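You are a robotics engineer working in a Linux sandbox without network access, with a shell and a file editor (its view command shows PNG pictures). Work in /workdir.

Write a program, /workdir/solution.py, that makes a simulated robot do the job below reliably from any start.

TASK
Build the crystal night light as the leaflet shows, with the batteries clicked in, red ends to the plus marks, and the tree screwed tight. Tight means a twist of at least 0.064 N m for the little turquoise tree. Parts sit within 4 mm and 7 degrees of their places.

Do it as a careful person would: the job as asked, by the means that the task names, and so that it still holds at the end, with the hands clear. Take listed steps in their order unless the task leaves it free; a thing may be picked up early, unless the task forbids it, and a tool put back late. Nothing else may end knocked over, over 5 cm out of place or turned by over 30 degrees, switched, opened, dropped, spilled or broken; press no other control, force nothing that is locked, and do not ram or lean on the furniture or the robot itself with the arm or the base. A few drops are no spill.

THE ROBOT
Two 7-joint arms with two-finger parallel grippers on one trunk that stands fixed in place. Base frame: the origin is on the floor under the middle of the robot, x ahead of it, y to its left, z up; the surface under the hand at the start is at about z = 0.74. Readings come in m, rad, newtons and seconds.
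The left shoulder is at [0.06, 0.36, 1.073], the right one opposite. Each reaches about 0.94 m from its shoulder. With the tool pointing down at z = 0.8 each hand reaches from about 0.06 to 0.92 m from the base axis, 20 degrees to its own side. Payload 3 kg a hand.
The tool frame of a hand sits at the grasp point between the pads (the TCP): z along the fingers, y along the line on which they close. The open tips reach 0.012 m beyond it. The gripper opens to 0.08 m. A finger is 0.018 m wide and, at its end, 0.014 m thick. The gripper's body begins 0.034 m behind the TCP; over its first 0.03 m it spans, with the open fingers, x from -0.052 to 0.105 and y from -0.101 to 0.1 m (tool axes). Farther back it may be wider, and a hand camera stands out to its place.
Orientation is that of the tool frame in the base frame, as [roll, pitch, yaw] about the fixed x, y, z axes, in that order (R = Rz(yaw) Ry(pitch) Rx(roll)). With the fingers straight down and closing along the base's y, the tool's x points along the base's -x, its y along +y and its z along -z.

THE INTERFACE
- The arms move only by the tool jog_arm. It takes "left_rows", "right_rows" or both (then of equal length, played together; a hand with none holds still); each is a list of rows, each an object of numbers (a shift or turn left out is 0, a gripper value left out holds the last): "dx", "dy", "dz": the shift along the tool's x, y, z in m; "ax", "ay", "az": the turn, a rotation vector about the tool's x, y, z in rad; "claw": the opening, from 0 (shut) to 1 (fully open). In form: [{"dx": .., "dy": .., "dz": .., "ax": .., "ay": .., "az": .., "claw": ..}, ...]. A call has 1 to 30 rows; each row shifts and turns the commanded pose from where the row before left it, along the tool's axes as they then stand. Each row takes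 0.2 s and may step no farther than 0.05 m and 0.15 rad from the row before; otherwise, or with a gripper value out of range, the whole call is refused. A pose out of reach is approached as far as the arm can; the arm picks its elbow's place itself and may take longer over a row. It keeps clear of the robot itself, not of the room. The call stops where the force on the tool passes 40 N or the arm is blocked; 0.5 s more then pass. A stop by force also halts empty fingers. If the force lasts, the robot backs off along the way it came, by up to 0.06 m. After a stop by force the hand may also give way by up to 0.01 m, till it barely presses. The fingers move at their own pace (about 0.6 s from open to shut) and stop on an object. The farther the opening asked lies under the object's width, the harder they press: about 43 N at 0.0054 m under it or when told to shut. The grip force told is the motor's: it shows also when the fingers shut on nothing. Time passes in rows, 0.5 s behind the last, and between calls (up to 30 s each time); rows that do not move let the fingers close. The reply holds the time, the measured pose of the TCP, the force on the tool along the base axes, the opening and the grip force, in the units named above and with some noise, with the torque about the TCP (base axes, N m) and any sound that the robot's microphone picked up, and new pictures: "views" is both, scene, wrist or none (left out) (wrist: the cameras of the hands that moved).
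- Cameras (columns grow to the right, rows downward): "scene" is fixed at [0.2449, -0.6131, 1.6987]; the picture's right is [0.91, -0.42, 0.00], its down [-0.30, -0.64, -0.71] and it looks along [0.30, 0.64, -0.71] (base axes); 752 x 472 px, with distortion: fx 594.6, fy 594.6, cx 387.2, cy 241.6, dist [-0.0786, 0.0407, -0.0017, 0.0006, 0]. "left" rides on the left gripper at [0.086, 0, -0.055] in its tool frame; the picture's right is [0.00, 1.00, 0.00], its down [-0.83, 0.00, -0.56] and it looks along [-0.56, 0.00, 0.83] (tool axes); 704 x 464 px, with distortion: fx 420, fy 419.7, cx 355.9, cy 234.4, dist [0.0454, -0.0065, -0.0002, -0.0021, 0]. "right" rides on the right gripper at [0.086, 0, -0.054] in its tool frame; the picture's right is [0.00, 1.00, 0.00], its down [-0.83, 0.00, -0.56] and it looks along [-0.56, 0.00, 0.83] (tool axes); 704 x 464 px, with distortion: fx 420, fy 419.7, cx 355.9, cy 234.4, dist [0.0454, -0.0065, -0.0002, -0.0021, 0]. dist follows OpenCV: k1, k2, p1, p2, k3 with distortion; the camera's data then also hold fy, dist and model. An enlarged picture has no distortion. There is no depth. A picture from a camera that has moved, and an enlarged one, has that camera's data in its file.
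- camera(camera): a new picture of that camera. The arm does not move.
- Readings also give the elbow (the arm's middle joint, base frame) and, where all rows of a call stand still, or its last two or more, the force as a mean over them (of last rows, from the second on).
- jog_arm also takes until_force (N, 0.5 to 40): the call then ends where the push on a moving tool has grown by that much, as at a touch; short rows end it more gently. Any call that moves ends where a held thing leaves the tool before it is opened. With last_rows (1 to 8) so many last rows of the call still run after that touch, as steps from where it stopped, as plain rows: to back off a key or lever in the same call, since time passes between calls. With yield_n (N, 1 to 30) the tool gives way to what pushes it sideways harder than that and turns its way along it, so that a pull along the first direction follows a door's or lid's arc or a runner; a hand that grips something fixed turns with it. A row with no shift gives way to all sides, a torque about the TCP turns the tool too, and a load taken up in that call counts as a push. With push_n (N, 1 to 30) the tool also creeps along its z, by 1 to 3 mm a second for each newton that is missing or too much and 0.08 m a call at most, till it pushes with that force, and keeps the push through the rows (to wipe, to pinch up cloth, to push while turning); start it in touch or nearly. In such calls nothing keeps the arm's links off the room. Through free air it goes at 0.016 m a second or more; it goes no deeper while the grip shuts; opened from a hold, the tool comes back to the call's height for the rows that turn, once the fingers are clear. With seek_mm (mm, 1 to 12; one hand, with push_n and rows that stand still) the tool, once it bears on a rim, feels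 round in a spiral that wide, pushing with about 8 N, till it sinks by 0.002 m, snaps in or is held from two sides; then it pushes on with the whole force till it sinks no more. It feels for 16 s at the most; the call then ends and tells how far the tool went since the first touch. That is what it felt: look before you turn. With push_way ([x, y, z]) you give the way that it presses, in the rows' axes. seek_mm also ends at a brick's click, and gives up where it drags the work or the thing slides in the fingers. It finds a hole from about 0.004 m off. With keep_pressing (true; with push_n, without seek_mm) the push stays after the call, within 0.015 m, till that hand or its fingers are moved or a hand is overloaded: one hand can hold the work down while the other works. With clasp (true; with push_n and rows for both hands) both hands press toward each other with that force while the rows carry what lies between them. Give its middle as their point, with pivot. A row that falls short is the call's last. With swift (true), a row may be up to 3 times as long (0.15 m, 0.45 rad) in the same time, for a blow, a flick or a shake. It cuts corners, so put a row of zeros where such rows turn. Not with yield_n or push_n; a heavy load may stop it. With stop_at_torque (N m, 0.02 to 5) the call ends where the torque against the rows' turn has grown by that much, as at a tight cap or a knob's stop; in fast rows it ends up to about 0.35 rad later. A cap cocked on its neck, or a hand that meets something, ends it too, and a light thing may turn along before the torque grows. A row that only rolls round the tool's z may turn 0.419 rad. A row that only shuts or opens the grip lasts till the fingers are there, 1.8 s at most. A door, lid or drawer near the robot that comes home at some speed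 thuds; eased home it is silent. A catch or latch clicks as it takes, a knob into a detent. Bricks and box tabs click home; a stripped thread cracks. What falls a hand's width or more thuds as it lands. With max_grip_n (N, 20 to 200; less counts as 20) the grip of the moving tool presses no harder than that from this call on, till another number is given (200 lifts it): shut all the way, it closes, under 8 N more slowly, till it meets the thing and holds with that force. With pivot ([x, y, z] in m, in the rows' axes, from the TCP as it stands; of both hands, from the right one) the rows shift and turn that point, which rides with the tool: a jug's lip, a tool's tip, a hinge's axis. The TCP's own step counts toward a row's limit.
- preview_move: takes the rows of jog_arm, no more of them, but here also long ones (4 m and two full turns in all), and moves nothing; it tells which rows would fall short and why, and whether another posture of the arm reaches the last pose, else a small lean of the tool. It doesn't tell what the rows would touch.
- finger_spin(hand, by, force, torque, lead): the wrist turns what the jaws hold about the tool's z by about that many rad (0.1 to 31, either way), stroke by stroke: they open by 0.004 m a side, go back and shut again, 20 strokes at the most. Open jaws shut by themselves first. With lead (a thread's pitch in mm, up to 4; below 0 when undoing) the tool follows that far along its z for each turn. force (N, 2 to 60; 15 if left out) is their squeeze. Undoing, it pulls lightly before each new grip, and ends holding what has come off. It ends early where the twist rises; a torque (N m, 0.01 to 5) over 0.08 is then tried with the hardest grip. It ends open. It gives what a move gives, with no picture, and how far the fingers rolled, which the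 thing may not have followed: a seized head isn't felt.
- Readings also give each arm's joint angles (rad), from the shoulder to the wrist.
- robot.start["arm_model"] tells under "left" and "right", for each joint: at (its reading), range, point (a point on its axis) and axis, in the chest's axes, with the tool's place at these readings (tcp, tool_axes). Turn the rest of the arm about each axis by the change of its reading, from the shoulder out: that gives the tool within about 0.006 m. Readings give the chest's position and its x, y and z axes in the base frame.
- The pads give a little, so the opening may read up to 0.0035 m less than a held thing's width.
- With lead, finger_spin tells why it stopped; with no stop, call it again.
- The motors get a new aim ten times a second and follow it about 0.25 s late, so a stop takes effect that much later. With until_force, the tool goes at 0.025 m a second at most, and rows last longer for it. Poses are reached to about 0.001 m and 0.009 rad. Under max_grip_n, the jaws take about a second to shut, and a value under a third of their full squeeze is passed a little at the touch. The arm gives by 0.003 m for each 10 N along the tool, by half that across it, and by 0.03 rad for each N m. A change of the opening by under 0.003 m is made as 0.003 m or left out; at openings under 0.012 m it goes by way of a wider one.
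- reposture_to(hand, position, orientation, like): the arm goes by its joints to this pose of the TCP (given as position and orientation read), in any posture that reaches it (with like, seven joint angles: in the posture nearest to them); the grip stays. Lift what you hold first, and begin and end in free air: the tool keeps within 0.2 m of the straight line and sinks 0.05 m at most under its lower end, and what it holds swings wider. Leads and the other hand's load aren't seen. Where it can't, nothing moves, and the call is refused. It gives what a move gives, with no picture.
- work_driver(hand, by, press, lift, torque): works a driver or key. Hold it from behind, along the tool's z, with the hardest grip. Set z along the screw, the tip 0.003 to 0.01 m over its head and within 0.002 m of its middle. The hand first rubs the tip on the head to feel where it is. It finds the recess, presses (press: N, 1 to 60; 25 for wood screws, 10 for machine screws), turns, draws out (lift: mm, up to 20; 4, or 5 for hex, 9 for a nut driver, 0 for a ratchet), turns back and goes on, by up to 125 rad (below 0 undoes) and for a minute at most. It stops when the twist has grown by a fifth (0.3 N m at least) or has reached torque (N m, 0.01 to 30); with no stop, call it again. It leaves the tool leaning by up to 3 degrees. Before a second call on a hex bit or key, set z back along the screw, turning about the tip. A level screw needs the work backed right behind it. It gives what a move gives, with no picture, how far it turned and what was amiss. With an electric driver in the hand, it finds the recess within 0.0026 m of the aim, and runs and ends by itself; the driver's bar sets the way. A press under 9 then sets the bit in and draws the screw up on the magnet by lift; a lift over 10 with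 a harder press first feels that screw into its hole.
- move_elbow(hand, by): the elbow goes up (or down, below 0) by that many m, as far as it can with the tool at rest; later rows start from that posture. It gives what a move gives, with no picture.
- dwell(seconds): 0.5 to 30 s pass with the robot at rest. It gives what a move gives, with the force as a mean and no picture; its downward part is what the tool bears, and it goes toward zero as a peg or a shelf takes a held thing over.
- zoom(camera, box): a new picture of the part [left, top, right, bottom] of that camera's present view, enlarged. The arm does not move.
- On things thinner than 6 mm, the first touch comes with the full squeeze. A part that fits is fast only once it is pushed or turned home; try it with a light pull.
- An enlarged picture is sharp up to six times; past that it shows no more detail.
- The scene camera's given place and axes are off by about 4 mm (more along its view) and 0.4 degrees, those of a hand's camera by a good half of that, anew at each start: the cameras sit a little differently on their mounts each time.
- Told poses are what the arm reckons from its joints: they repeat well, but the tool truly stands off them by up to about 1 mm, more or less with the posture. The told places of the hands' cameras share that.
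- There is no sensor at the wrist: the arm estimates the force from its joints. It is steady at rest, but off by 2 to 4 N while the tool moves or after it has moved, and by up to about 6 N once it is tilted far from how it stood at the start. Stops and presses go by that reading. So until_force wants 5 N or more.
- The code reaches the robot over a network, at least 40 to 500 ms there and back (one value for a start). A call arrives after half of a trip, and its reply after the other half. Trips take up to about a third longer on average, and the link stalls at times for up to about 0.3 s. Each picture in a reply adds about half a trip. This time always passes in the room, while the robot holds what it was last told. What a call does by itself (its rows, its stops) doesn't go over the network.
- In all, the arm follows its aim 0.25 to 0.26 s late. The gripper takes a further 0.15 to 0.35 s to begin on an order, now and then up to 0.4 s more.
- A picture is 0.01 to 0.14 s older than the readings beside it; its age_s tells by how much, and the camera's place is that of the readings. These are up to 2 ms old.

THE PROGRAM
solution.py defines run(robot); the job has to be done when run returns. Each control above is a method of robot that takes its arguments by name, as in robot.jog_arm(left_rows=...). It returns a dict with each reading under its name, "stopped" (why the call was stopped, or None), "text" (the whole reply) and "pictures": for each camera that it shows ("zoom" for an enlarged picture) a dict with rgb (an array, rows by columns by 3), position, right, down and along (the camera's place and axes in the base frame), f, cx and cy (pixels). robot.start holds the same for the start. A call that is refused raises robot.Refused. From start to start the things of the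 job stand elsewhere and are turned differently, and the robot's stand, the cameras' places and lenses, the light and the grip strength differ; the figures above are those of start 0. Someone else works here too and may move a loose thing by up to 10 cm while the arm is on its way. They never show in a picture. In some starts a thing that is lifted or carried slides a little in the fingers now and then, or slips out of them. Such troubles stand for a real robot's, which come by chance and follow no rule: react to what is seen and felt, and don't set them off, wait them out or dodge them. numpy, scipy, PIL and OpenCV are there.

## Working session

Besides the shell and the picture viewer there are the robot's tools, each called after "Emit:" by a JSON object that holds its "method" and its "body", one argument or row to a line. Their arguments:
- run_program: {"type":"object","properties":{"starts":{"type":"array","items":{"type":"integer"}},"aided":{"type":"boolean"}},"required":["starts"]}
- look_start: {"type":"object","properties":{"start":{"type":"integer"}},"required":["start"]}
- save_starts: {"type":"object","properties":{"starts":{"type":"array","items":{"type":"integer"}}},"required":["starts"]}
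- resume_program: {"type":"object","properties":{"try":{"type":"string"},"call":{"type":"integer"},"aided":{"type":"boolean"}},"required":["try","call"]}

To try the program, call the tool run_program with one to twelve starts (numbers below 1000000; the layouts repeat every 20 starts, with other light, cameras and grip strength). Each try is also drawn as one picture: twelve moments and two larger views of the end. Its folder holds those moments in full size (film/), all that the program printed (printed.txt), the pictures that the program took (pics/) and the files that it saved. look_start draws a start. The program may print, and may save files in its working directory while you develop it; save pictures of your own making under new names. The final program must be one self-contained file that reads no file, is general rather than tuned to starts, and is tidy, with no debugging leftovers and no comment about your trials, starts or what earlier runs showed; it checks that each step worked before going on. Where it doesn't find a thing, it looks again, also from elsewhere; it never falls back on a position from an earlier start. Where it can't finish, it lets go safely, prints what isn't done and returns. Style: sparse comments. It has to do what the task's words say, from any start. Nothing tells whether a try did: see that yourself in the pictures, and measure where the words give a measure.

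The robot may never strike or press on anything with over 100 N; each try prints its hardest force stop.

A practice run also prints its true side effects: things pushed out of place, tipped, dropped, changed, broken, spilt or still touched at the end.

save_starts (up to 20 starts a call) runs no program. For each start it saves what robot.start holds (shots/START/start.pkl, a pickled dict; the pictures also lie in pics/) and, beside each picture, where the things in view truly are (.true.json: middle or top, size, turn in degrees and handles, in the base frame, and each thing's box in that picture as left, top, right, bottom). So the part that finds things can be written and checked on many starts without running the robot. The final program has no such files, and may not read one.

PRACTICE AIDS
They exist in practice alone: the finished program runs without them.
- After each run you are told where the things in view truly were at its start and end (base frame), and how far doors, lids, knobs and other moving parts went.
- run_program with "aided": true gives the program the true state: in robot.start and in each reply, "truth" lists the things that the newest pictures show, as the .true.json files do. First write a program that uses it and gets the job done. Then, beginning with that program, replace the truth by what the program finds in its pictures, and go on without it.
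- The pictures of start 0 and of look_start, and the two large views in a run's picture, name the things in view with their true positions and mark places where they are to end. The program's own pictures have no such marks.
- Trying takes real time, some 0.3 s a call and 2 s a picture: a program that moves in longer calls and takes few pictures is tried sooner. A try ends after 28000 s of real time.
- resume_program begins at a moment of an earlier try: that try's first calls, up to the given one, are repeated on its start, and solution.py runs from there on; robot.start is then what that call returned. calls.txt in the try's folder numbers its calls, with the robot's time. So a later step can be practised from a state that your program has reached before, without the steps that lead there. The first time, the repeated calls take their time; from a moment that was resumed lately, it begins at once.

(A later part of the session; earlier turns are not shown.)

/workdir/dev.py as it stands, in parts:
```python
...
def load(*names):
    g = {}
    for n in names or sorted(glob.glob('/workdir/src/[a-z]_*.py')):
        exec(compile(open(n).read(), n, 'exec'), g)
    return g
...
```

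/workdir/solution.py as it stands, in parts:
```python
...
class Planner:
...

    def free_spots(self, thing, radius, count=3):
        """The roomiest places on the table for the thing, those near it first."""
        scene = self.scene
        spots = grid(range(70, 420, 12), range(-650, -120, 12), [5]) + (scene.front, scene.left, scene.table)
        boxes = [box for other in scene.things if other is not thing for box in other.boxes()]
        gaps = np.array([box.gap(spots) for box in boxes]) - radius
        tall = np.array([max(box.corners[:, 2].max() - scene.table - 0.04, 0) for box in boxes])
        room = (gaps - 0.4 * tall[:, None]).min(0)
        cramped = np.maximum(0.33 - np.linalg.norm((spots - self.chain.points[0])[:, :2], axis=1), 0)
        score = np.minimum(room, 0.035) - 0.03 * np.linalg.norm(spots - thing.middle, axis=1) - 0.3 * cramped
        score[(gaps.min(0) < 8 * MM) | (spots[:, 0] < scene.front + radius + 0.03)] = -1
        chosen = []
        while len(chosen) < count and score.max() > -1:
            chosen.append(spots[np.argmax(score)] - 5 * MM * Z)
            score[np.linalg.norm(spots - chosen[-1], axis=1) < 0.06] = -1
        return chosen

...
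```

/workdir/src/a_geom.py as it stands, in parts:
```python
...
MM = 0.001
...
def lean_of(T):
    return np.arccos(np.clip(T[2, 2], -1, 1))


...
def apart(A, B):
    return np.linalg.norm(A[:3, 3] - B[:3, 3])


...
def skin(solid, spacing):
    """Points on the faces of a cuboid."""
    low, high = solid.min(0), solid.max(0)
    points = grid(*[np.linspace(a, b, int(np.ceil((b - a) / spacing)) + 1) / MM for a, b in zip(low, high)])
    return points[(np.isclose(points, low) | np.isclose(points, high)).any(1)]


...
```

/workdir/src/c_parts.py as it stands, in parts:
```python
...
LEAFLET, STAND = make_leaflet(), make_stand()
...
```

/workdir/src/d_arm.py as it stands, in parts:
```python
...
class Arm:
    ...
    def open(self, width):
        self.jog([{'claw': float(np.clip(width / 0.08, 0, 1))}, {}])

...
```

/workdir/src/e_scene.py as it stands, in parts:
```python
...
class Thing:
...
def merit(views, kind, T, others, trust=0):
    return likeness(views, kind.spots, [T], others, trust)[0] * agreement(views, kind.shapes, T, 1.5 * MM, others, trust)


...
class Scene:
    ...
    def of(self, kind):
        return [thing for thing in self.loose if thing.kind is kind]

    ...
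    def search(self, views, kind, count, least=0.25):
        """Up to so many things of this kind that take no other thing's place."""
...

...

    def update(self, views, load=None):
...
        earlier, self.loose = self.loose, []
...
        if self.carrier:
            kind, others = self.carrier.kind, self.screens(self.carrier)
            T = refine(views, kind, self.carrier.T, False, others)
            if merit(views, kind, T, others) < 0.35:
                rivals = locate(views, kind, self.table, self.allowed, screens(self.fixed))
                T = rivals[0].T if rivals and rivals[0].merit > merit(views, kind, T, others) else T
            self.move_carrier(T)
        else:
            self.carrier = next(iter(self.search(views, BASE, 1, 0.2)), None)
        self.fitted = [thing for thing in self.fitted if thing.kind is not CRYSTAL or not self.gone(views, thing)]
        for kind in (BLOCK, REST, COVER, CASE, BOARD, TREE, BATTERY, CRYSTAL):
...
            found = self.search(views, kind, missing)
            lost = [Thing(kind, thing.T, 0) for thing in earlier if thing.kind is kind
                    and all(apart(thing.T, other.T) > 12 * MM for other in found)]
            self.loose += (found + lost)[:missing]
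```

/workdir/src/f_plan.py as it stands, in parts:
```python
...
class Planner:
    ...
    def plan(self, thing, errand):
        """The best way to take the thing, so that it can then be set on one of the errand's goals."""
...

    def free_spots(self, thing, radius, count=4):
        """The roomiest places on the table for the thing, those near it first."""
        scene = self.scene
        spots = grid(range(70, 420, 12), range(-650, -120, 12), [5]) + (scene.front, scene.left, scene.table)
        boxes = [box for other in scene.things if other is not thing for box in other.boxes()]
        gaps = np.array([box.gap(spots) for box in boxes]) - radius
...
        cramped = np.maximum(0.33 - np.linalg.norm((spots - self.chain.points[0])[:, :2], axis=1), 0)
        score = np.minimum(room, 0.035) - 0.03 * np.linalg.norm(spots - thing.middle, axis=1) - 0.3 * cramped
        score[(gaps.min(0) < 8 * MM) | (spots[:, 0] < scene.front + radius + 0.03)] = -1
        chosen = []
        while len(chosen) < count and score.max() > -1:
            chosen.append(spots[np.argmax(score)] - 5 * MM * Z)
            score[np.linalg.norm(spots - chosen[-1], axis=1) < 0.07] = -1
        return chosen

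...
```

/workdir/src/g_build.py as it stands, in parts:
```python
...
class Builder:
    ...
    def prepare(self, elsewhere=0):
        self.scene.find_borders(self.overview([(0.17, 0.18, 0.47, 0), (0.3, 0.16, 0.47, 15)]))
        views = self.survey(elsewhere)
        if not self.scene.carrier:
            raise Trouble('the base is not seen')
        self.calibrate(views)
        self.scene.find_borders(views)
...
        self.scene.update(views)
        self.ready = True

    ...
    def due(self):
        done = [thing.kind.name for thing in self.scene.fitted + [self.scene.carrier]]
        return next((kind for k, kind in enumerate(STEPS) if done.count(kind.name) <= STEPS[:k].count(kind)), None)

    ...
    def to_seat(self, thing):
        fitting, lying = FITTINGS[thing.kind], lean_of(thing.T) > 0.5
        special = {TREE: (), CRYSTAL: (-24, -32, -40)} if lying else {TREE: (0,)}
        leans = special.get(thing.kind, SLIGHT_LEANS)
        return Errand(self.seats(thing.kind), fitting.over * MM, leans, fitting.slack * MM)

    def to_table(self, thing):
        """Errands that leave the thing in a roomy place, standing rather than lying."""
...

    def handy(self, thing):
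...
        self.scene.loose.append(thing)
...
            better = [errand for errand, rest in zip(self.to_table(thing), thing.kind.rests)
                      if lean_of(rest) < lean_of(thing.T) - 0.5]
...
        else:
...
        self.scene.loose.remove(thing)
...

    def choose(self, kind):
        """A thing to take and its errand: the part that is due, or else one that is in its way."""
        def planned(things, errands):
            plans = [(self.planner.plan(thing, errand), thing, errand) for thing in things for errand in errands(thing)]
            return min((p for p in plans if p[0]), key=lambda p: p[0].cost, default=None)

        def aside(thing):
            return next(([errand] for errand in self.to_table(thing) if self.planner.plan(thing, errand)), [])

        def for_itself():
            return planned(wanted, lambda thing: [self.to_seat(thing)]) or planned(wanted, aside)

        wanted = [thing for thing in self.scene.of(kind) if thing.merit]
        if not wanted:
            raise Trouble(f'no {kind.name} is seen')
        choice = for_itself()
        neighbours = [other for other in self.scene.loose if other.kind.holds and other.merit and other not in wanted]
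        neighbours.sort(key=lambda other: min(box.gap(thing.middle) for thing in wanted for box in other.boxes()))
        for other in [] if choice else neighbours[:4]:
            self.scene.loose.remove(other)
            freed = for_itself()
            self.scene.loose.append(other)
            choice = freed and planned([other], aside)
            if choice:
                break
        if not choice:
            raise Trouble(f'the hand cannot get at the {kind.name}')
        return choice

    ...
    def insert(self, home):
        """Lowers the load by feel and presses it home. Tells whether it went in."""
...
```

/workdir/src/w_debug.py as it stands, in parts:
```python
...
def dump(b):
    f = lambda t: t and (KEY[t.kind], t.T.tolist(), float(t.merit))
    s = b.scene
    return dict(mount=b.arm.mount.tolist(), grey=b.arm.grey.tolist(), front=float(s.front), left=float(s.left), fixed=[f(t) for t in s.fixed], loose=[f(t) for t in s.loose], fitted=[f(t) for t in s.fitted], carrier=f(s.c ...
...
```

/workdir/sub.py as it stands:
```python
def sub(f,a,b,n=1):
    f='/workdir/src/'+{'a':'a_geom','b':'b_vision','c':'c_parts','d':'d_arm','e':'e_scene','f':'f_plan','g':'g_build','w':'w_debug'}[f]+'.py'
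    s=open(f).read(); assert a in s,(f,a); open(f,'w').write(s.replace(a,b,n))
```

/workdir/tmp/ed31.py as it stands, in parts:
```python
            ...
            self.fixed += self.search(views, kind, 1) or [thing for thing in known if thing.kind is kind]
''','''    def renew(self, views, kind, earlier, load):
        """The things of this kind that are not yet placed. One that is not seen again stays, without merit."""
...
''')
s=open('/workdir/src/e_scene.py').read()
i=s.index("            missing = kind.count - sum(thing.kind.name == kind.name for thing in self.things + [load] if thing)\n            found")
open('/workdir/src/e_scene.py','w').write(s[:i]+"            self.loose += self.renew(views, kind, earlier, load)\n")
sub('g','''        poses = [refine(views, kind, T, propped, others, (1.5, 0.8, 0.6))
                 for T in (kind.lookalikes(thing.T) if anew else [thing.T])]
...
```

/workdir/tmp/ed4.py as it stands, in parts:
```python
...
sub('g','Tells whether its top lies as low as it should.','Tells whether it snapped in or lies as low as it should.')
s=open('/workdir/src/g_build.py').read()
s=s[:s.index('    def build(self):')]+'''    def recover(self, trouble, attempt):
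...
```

View /workdir/tmp/m.jpg

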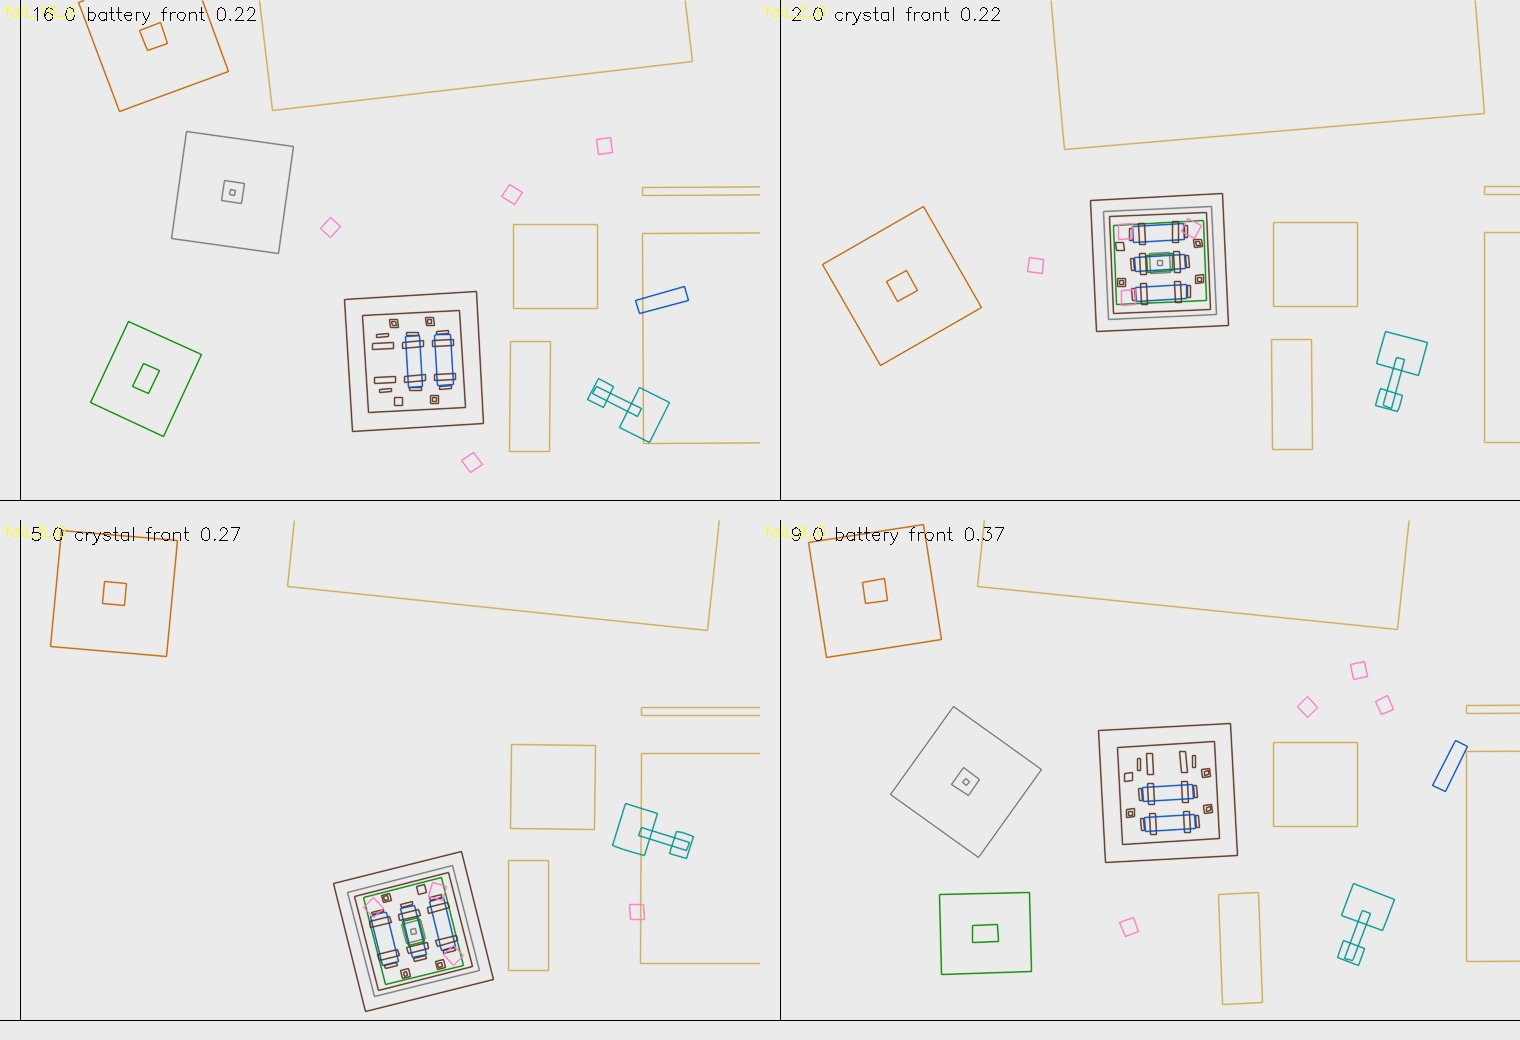

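```bash
cd /workdir && cat > tmp/ed32.py <<'E'
import sys; sys.path.insert(0,'/workdir')
from sub import sub
s=open('/workdir/src/e_scene.py').read()
i=s.index("    def renew(self"); j=s.index("        if self.carrier:\n            kind, others")
s=s[:i]+'''    def missing(self, kind, load):
        return kind.count - sum(thing.kind.name == kind.name for thing in self.things + [load] if thing)

    def update(self, views, load=None):
        """Finds the loose things anew. What is not seen again stays an obstacle, without merit."""
        earlier, self.loose = self.loose, []
        for kind, least in ((LEAFLET, 0.3), (STAND, 0.45)):
            self.fixed += self.search(views, kind, self.missing(kind, load), least)
'''+s[j:]
s=s.replace("            self.loose += self.renew(views, kind, earlier, load)\n",'''            missing = self.missing(kind, load)
            found = self.search(views, kind, missing)
            lost = [Thing(kind, thing.T, 0) for thing in earlier if thing.kind is kind
                    and all(apart(thing.T, other.T) > 12 * MM for other in found)]
            self.loose += (found + lost)[:missing]
''')
open('/workdir/src/e_scene.py','w').write(s)
sub('g',"        self.scene.loose = []\n","        self.scene.fixed, self.scene.loose = [], []\n")
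s=open('/workdir/src/g_build.py').read()
i=s.index("    def handy(self"); j=s.index("    def choose(self")
s=s[:i]+'''    def handy(self, thing):
        """Whether the job could go on with the thing lying like this."""
        self.scene.loose.append(thing)
        if thing.kind is self.due():
            better = [errand for errand, rest in zip(self.to_table(thing), thing.kind.rests)
                      if lean_of(rest) < lean_of(thing.T) - 0.5]
            moves = [(thing, errand) for errand in [self.to_seat(thing), *better]]
        else:
            moves = [(part, errand) for part in self.scene.of(self.due())
                     for errand in [self.to_seat(part), *self.to_table(part)]]
        possible = any(self.planner.plan(*move) for move in moves)
        self.scene.loose.remove(thing)
        return possible

'''+s[j:]
open('/workdir/src/g_build.py','w').write(s)
sub('f','''        tall = np.array([max(box.corners[:, 2].max() - scene.table - 0.04, 0) for box in boxes])
        room = (gaps - 0.4 * tall[:, None]).min(0)
''','''        heights = [max(box.corners[:, 2].max() - scene.table, np.ptp(thing.kind.skin[:, 2]), 0.04) for box in boxes]
        room = (gaps - 0.4 * (np.array(heights)[:, None] - 0.04)).min(0)
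''')
sub('f','radius, count=3)','radius, count=4)')
sub('f',"axis=1) < 0.06] = -1","axis=1) < 0.07] = -1")
E
python tmp/ed32.py; cd tmp; python - <<'E'
import pickle,numpy as np
for n in range(20):
    d=pickle.load(open(f'scene{n}.pkl','rb'))
    ref=pickle.load(open('scene2.pkl','rb')) if n==0 else ref
    st=[t for t in ref['fixed'] if t[0]=='STAND'][0]; T=np.array(st[1]); T[0,3]+=d['front']-ref['front']; T[1,3]+=d['left']-ref['left']
    d['fixed']=[t for t in d['fixed'] if t[0]!='STAND']+[('STAND',T.tolist(),0.7)]
    pickle.dump(d,open(f'scene{n}.pkl','wb'))
E
rm -f fail_*; (timeout 560 python dry.py 0 '[0,1]' > s0.txt 2>&1 & timeout 560 python dry.py 1 '[0,1]' > s1.txt 2>&1; wait); cat s0.txt s1.txt | cut -c1-200 | grep -v "^[0-9]* 0 ok [0-9]*s  bat[0-9]* bat[0-9]* bat[0-9]* boa. cov. cry. cry. cry. cry. tre[0-9]\* tre. cas.$"
```

```text
0 1 ok 26s  bat2 bat4 bat9 boa2 cov1 [cry moved [617. -78.]] cry1 cry2 cry2 cry4 tre5* tre1 cas1
2 0 ok 23s  bat4 bat6 bat8 boa2 cov4 cry1 cry2 cry2 cas0* cry3 tre4* tre1 cas1
2 1 FAIL 20s  bat4 bat6 bat8 [boa moved [382. 542.]] cas0* boa3 cov4 cry1 cry2 cry2 <there is no clear way> <there is no clear way>
4 1 ok 25s  bat2 bat3 bat7 boa2 cov1 [cry moved [447. 289.]] cry1 cry1 cry2 cry2 tre4* tre1 cas1
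6 0 ok 23s  bat2 bat3 bat14 boa4 cov1 cry1 cry1 cry3 cry3* cry10 tre4* tre1 cas1 <there is no clear way>
6 1 ok 25s  bat2 bat3 bat14 [boa moved [315. 306.]] boa3 cov1 cry1 cry1 cry3 cry3* cry10 tre4* tre1 cas1 <there is no clear way>
8 1 ok 26s  bat2 bat3 bat4 boa1 cov1 [cry moved [410. -30.]] cry1 cry1 cry1 cry2 tre4* tre1 cas1
10 1 ok 20s  bat2 bat4 bat9 boa2 cov1 cry1 cry1 cry1 cry1 tre4* [tre moved [504. -88.]] tre1 cas1
12 1 ok 21s  bat2 bat4 bat7 boa2 cov1 cry1 cry1 cry1 cry1 tre4* [tre moved [519. -37.]] tre1 cas1
14 1 ok 25s  bat1 bat3 bat5 boa2 cov1 cry1 cry1 cry1 cry2 tre5* [tre moved [431. -41.]] tre1 cas1
16 0 ok 23s  bat2 bat6 bat9* bat4 boa3 cov1 cry1 cry1 cry2 cry3 tre4* tre1 cas1
16 1 ok 26s  bat2 bat6 bat9* [bat moved [527. 186.]] bat3 boa3 cov1 cry1 cry1 cry2 cry3 tre4* tre1 cas1
18 0 ok 33s  bat3 bat7* bat3 bat8* bat4 boa3 cov2 cry1 cry2 cry4 cry5 tre4* tre2 cas2
18 1 ok 35s  bat3 bat7* bat3 bat8* bat4 boa3 cov2 cry1 cry2 cry4 [cry moved [604.  -5.]] cry5 tre4* tre2 cas2
1 1 ok 21s  bat4 bat5 bat9 [boa moved [378. 323.]] boa2 cov1 cry1 cry1 cry2 cry3 tre4* tre1 cas1
3 1 ok 22s  bat2 bat3 [bat moved [619. 121.]] bat9 boa2 cov1 cry1 cry1 cry2 cry2 tre4* tre1 cas1
5 1 ok 25s  bat2 bat3 bat7 boa2 cov1 cry1 cry1 cry1 cry3 tre4* [tre moved [ 360. -142.]] tre1 cas2
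7 1 ok 23s  [bat moved [534. 189.]] bat3 bat6 bat9 boa5 cov2 cry1 cry2 cry3 cry3 tre4* tre2 cas2
9 1 ok 19s  bat3 bat4 bat7 boa1 cov1 cry1 cry1 [cry moved [741. -42.]] cry2 cry3 tre4* tre1 cas1
11 1 ok 24s  bat2 bat4 [bat moved [306. 326.]] bat6 boa3 cov1 cry1 cry1 cry1 cry3 tre4* tre1 cas1
13 1 ok 26s  bat2 [bat moved [ 438. -145.]] bat5 bat7 boa1 cov1 cry1 cry1 cry1 cry2 tre4* tre1 cas1
15 1 ok 20s  bat2 bat5 bat6 boa3 cov2 cry1 cry1 cry1 cry2 tre4* tre1 [cas moved [747. 407.]] cas1
17 0 ok 22s  bat2 bat3 bat10 boa4 cov2 cry1 cry1 cry2 cry2 tre16* tre1 cas1
17 1 ok 22s  bat2 bat3 bat10 boa4 cov2 cry1 cry1 cry2 cry2 tre16* [tre moved [329.  84.]] tre2 cas1
19 1 ok 21s  bat2 bat5 bat6 boa1 cov1 cry1 cry1 cry1 cry2 tre5* tre1 cas2
```

```bash
cd /workdir && ls && wc -l src/* && cat mk.py && cat tmp/x_all.py
```

```text
dev.py
lg.sh
mk.py
mont.py
pics
runs
shots
sm.py
solution.py
src
start0
sub.py
tmp
  136 src/a_geom.py
  221 src/b_vision.py
  173 src/c_parts.py
  196 src/d_arm.py
  237 src/e_scene.py
  168 src/f_plan.py
  483 src/g_build.py
   89 src/w_debug.py
 1703 total
"""mk.py tail.py [run call]: builds solution.py (dev), optionally with the state before the call after `call` of that run."""
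import sys, glob, pickle
s = ''.join(open(f).read() for f in sorted(glob.glob('/workdir/src/[a-w]_*.py')))
if len(sys.argv) > 2:
    d = glob.glob(f'/workdir/runs/{sys.argv[2]}*/ck.pkl'); assert len(d) == 1, d
    s = s.replace('RESUME = None', 'RESUME = ' + repr((int(sys.argv[3]), pickle.load(open(d[0], 'rb'))[int(sys.argv[3])])))
s += open(sys.argv[1]).read()
compile(s, 'solution.py', 'exec'); open('/workdir/solution.py', 'w').write(s)

def run(robot):
    b = begin(robot)
    try:
        if not RESUME:
            b.robot.reposture_to(hand='right', position=[0.38, -0.48, 1.12], orientation=[np.pi, 0, np.pi])
        b.build()
        b.back_off()
        b.overview([(0.2, 0.34, 0.46, 14)])
        log('END due', b.due() and b.due().name); report(b, [k.name for k in STEPS] + ['base'])
    except Exception:
        print(traceback.format_exc()); _print(traceback.format_exc()[-500:])
    finish(b)
```

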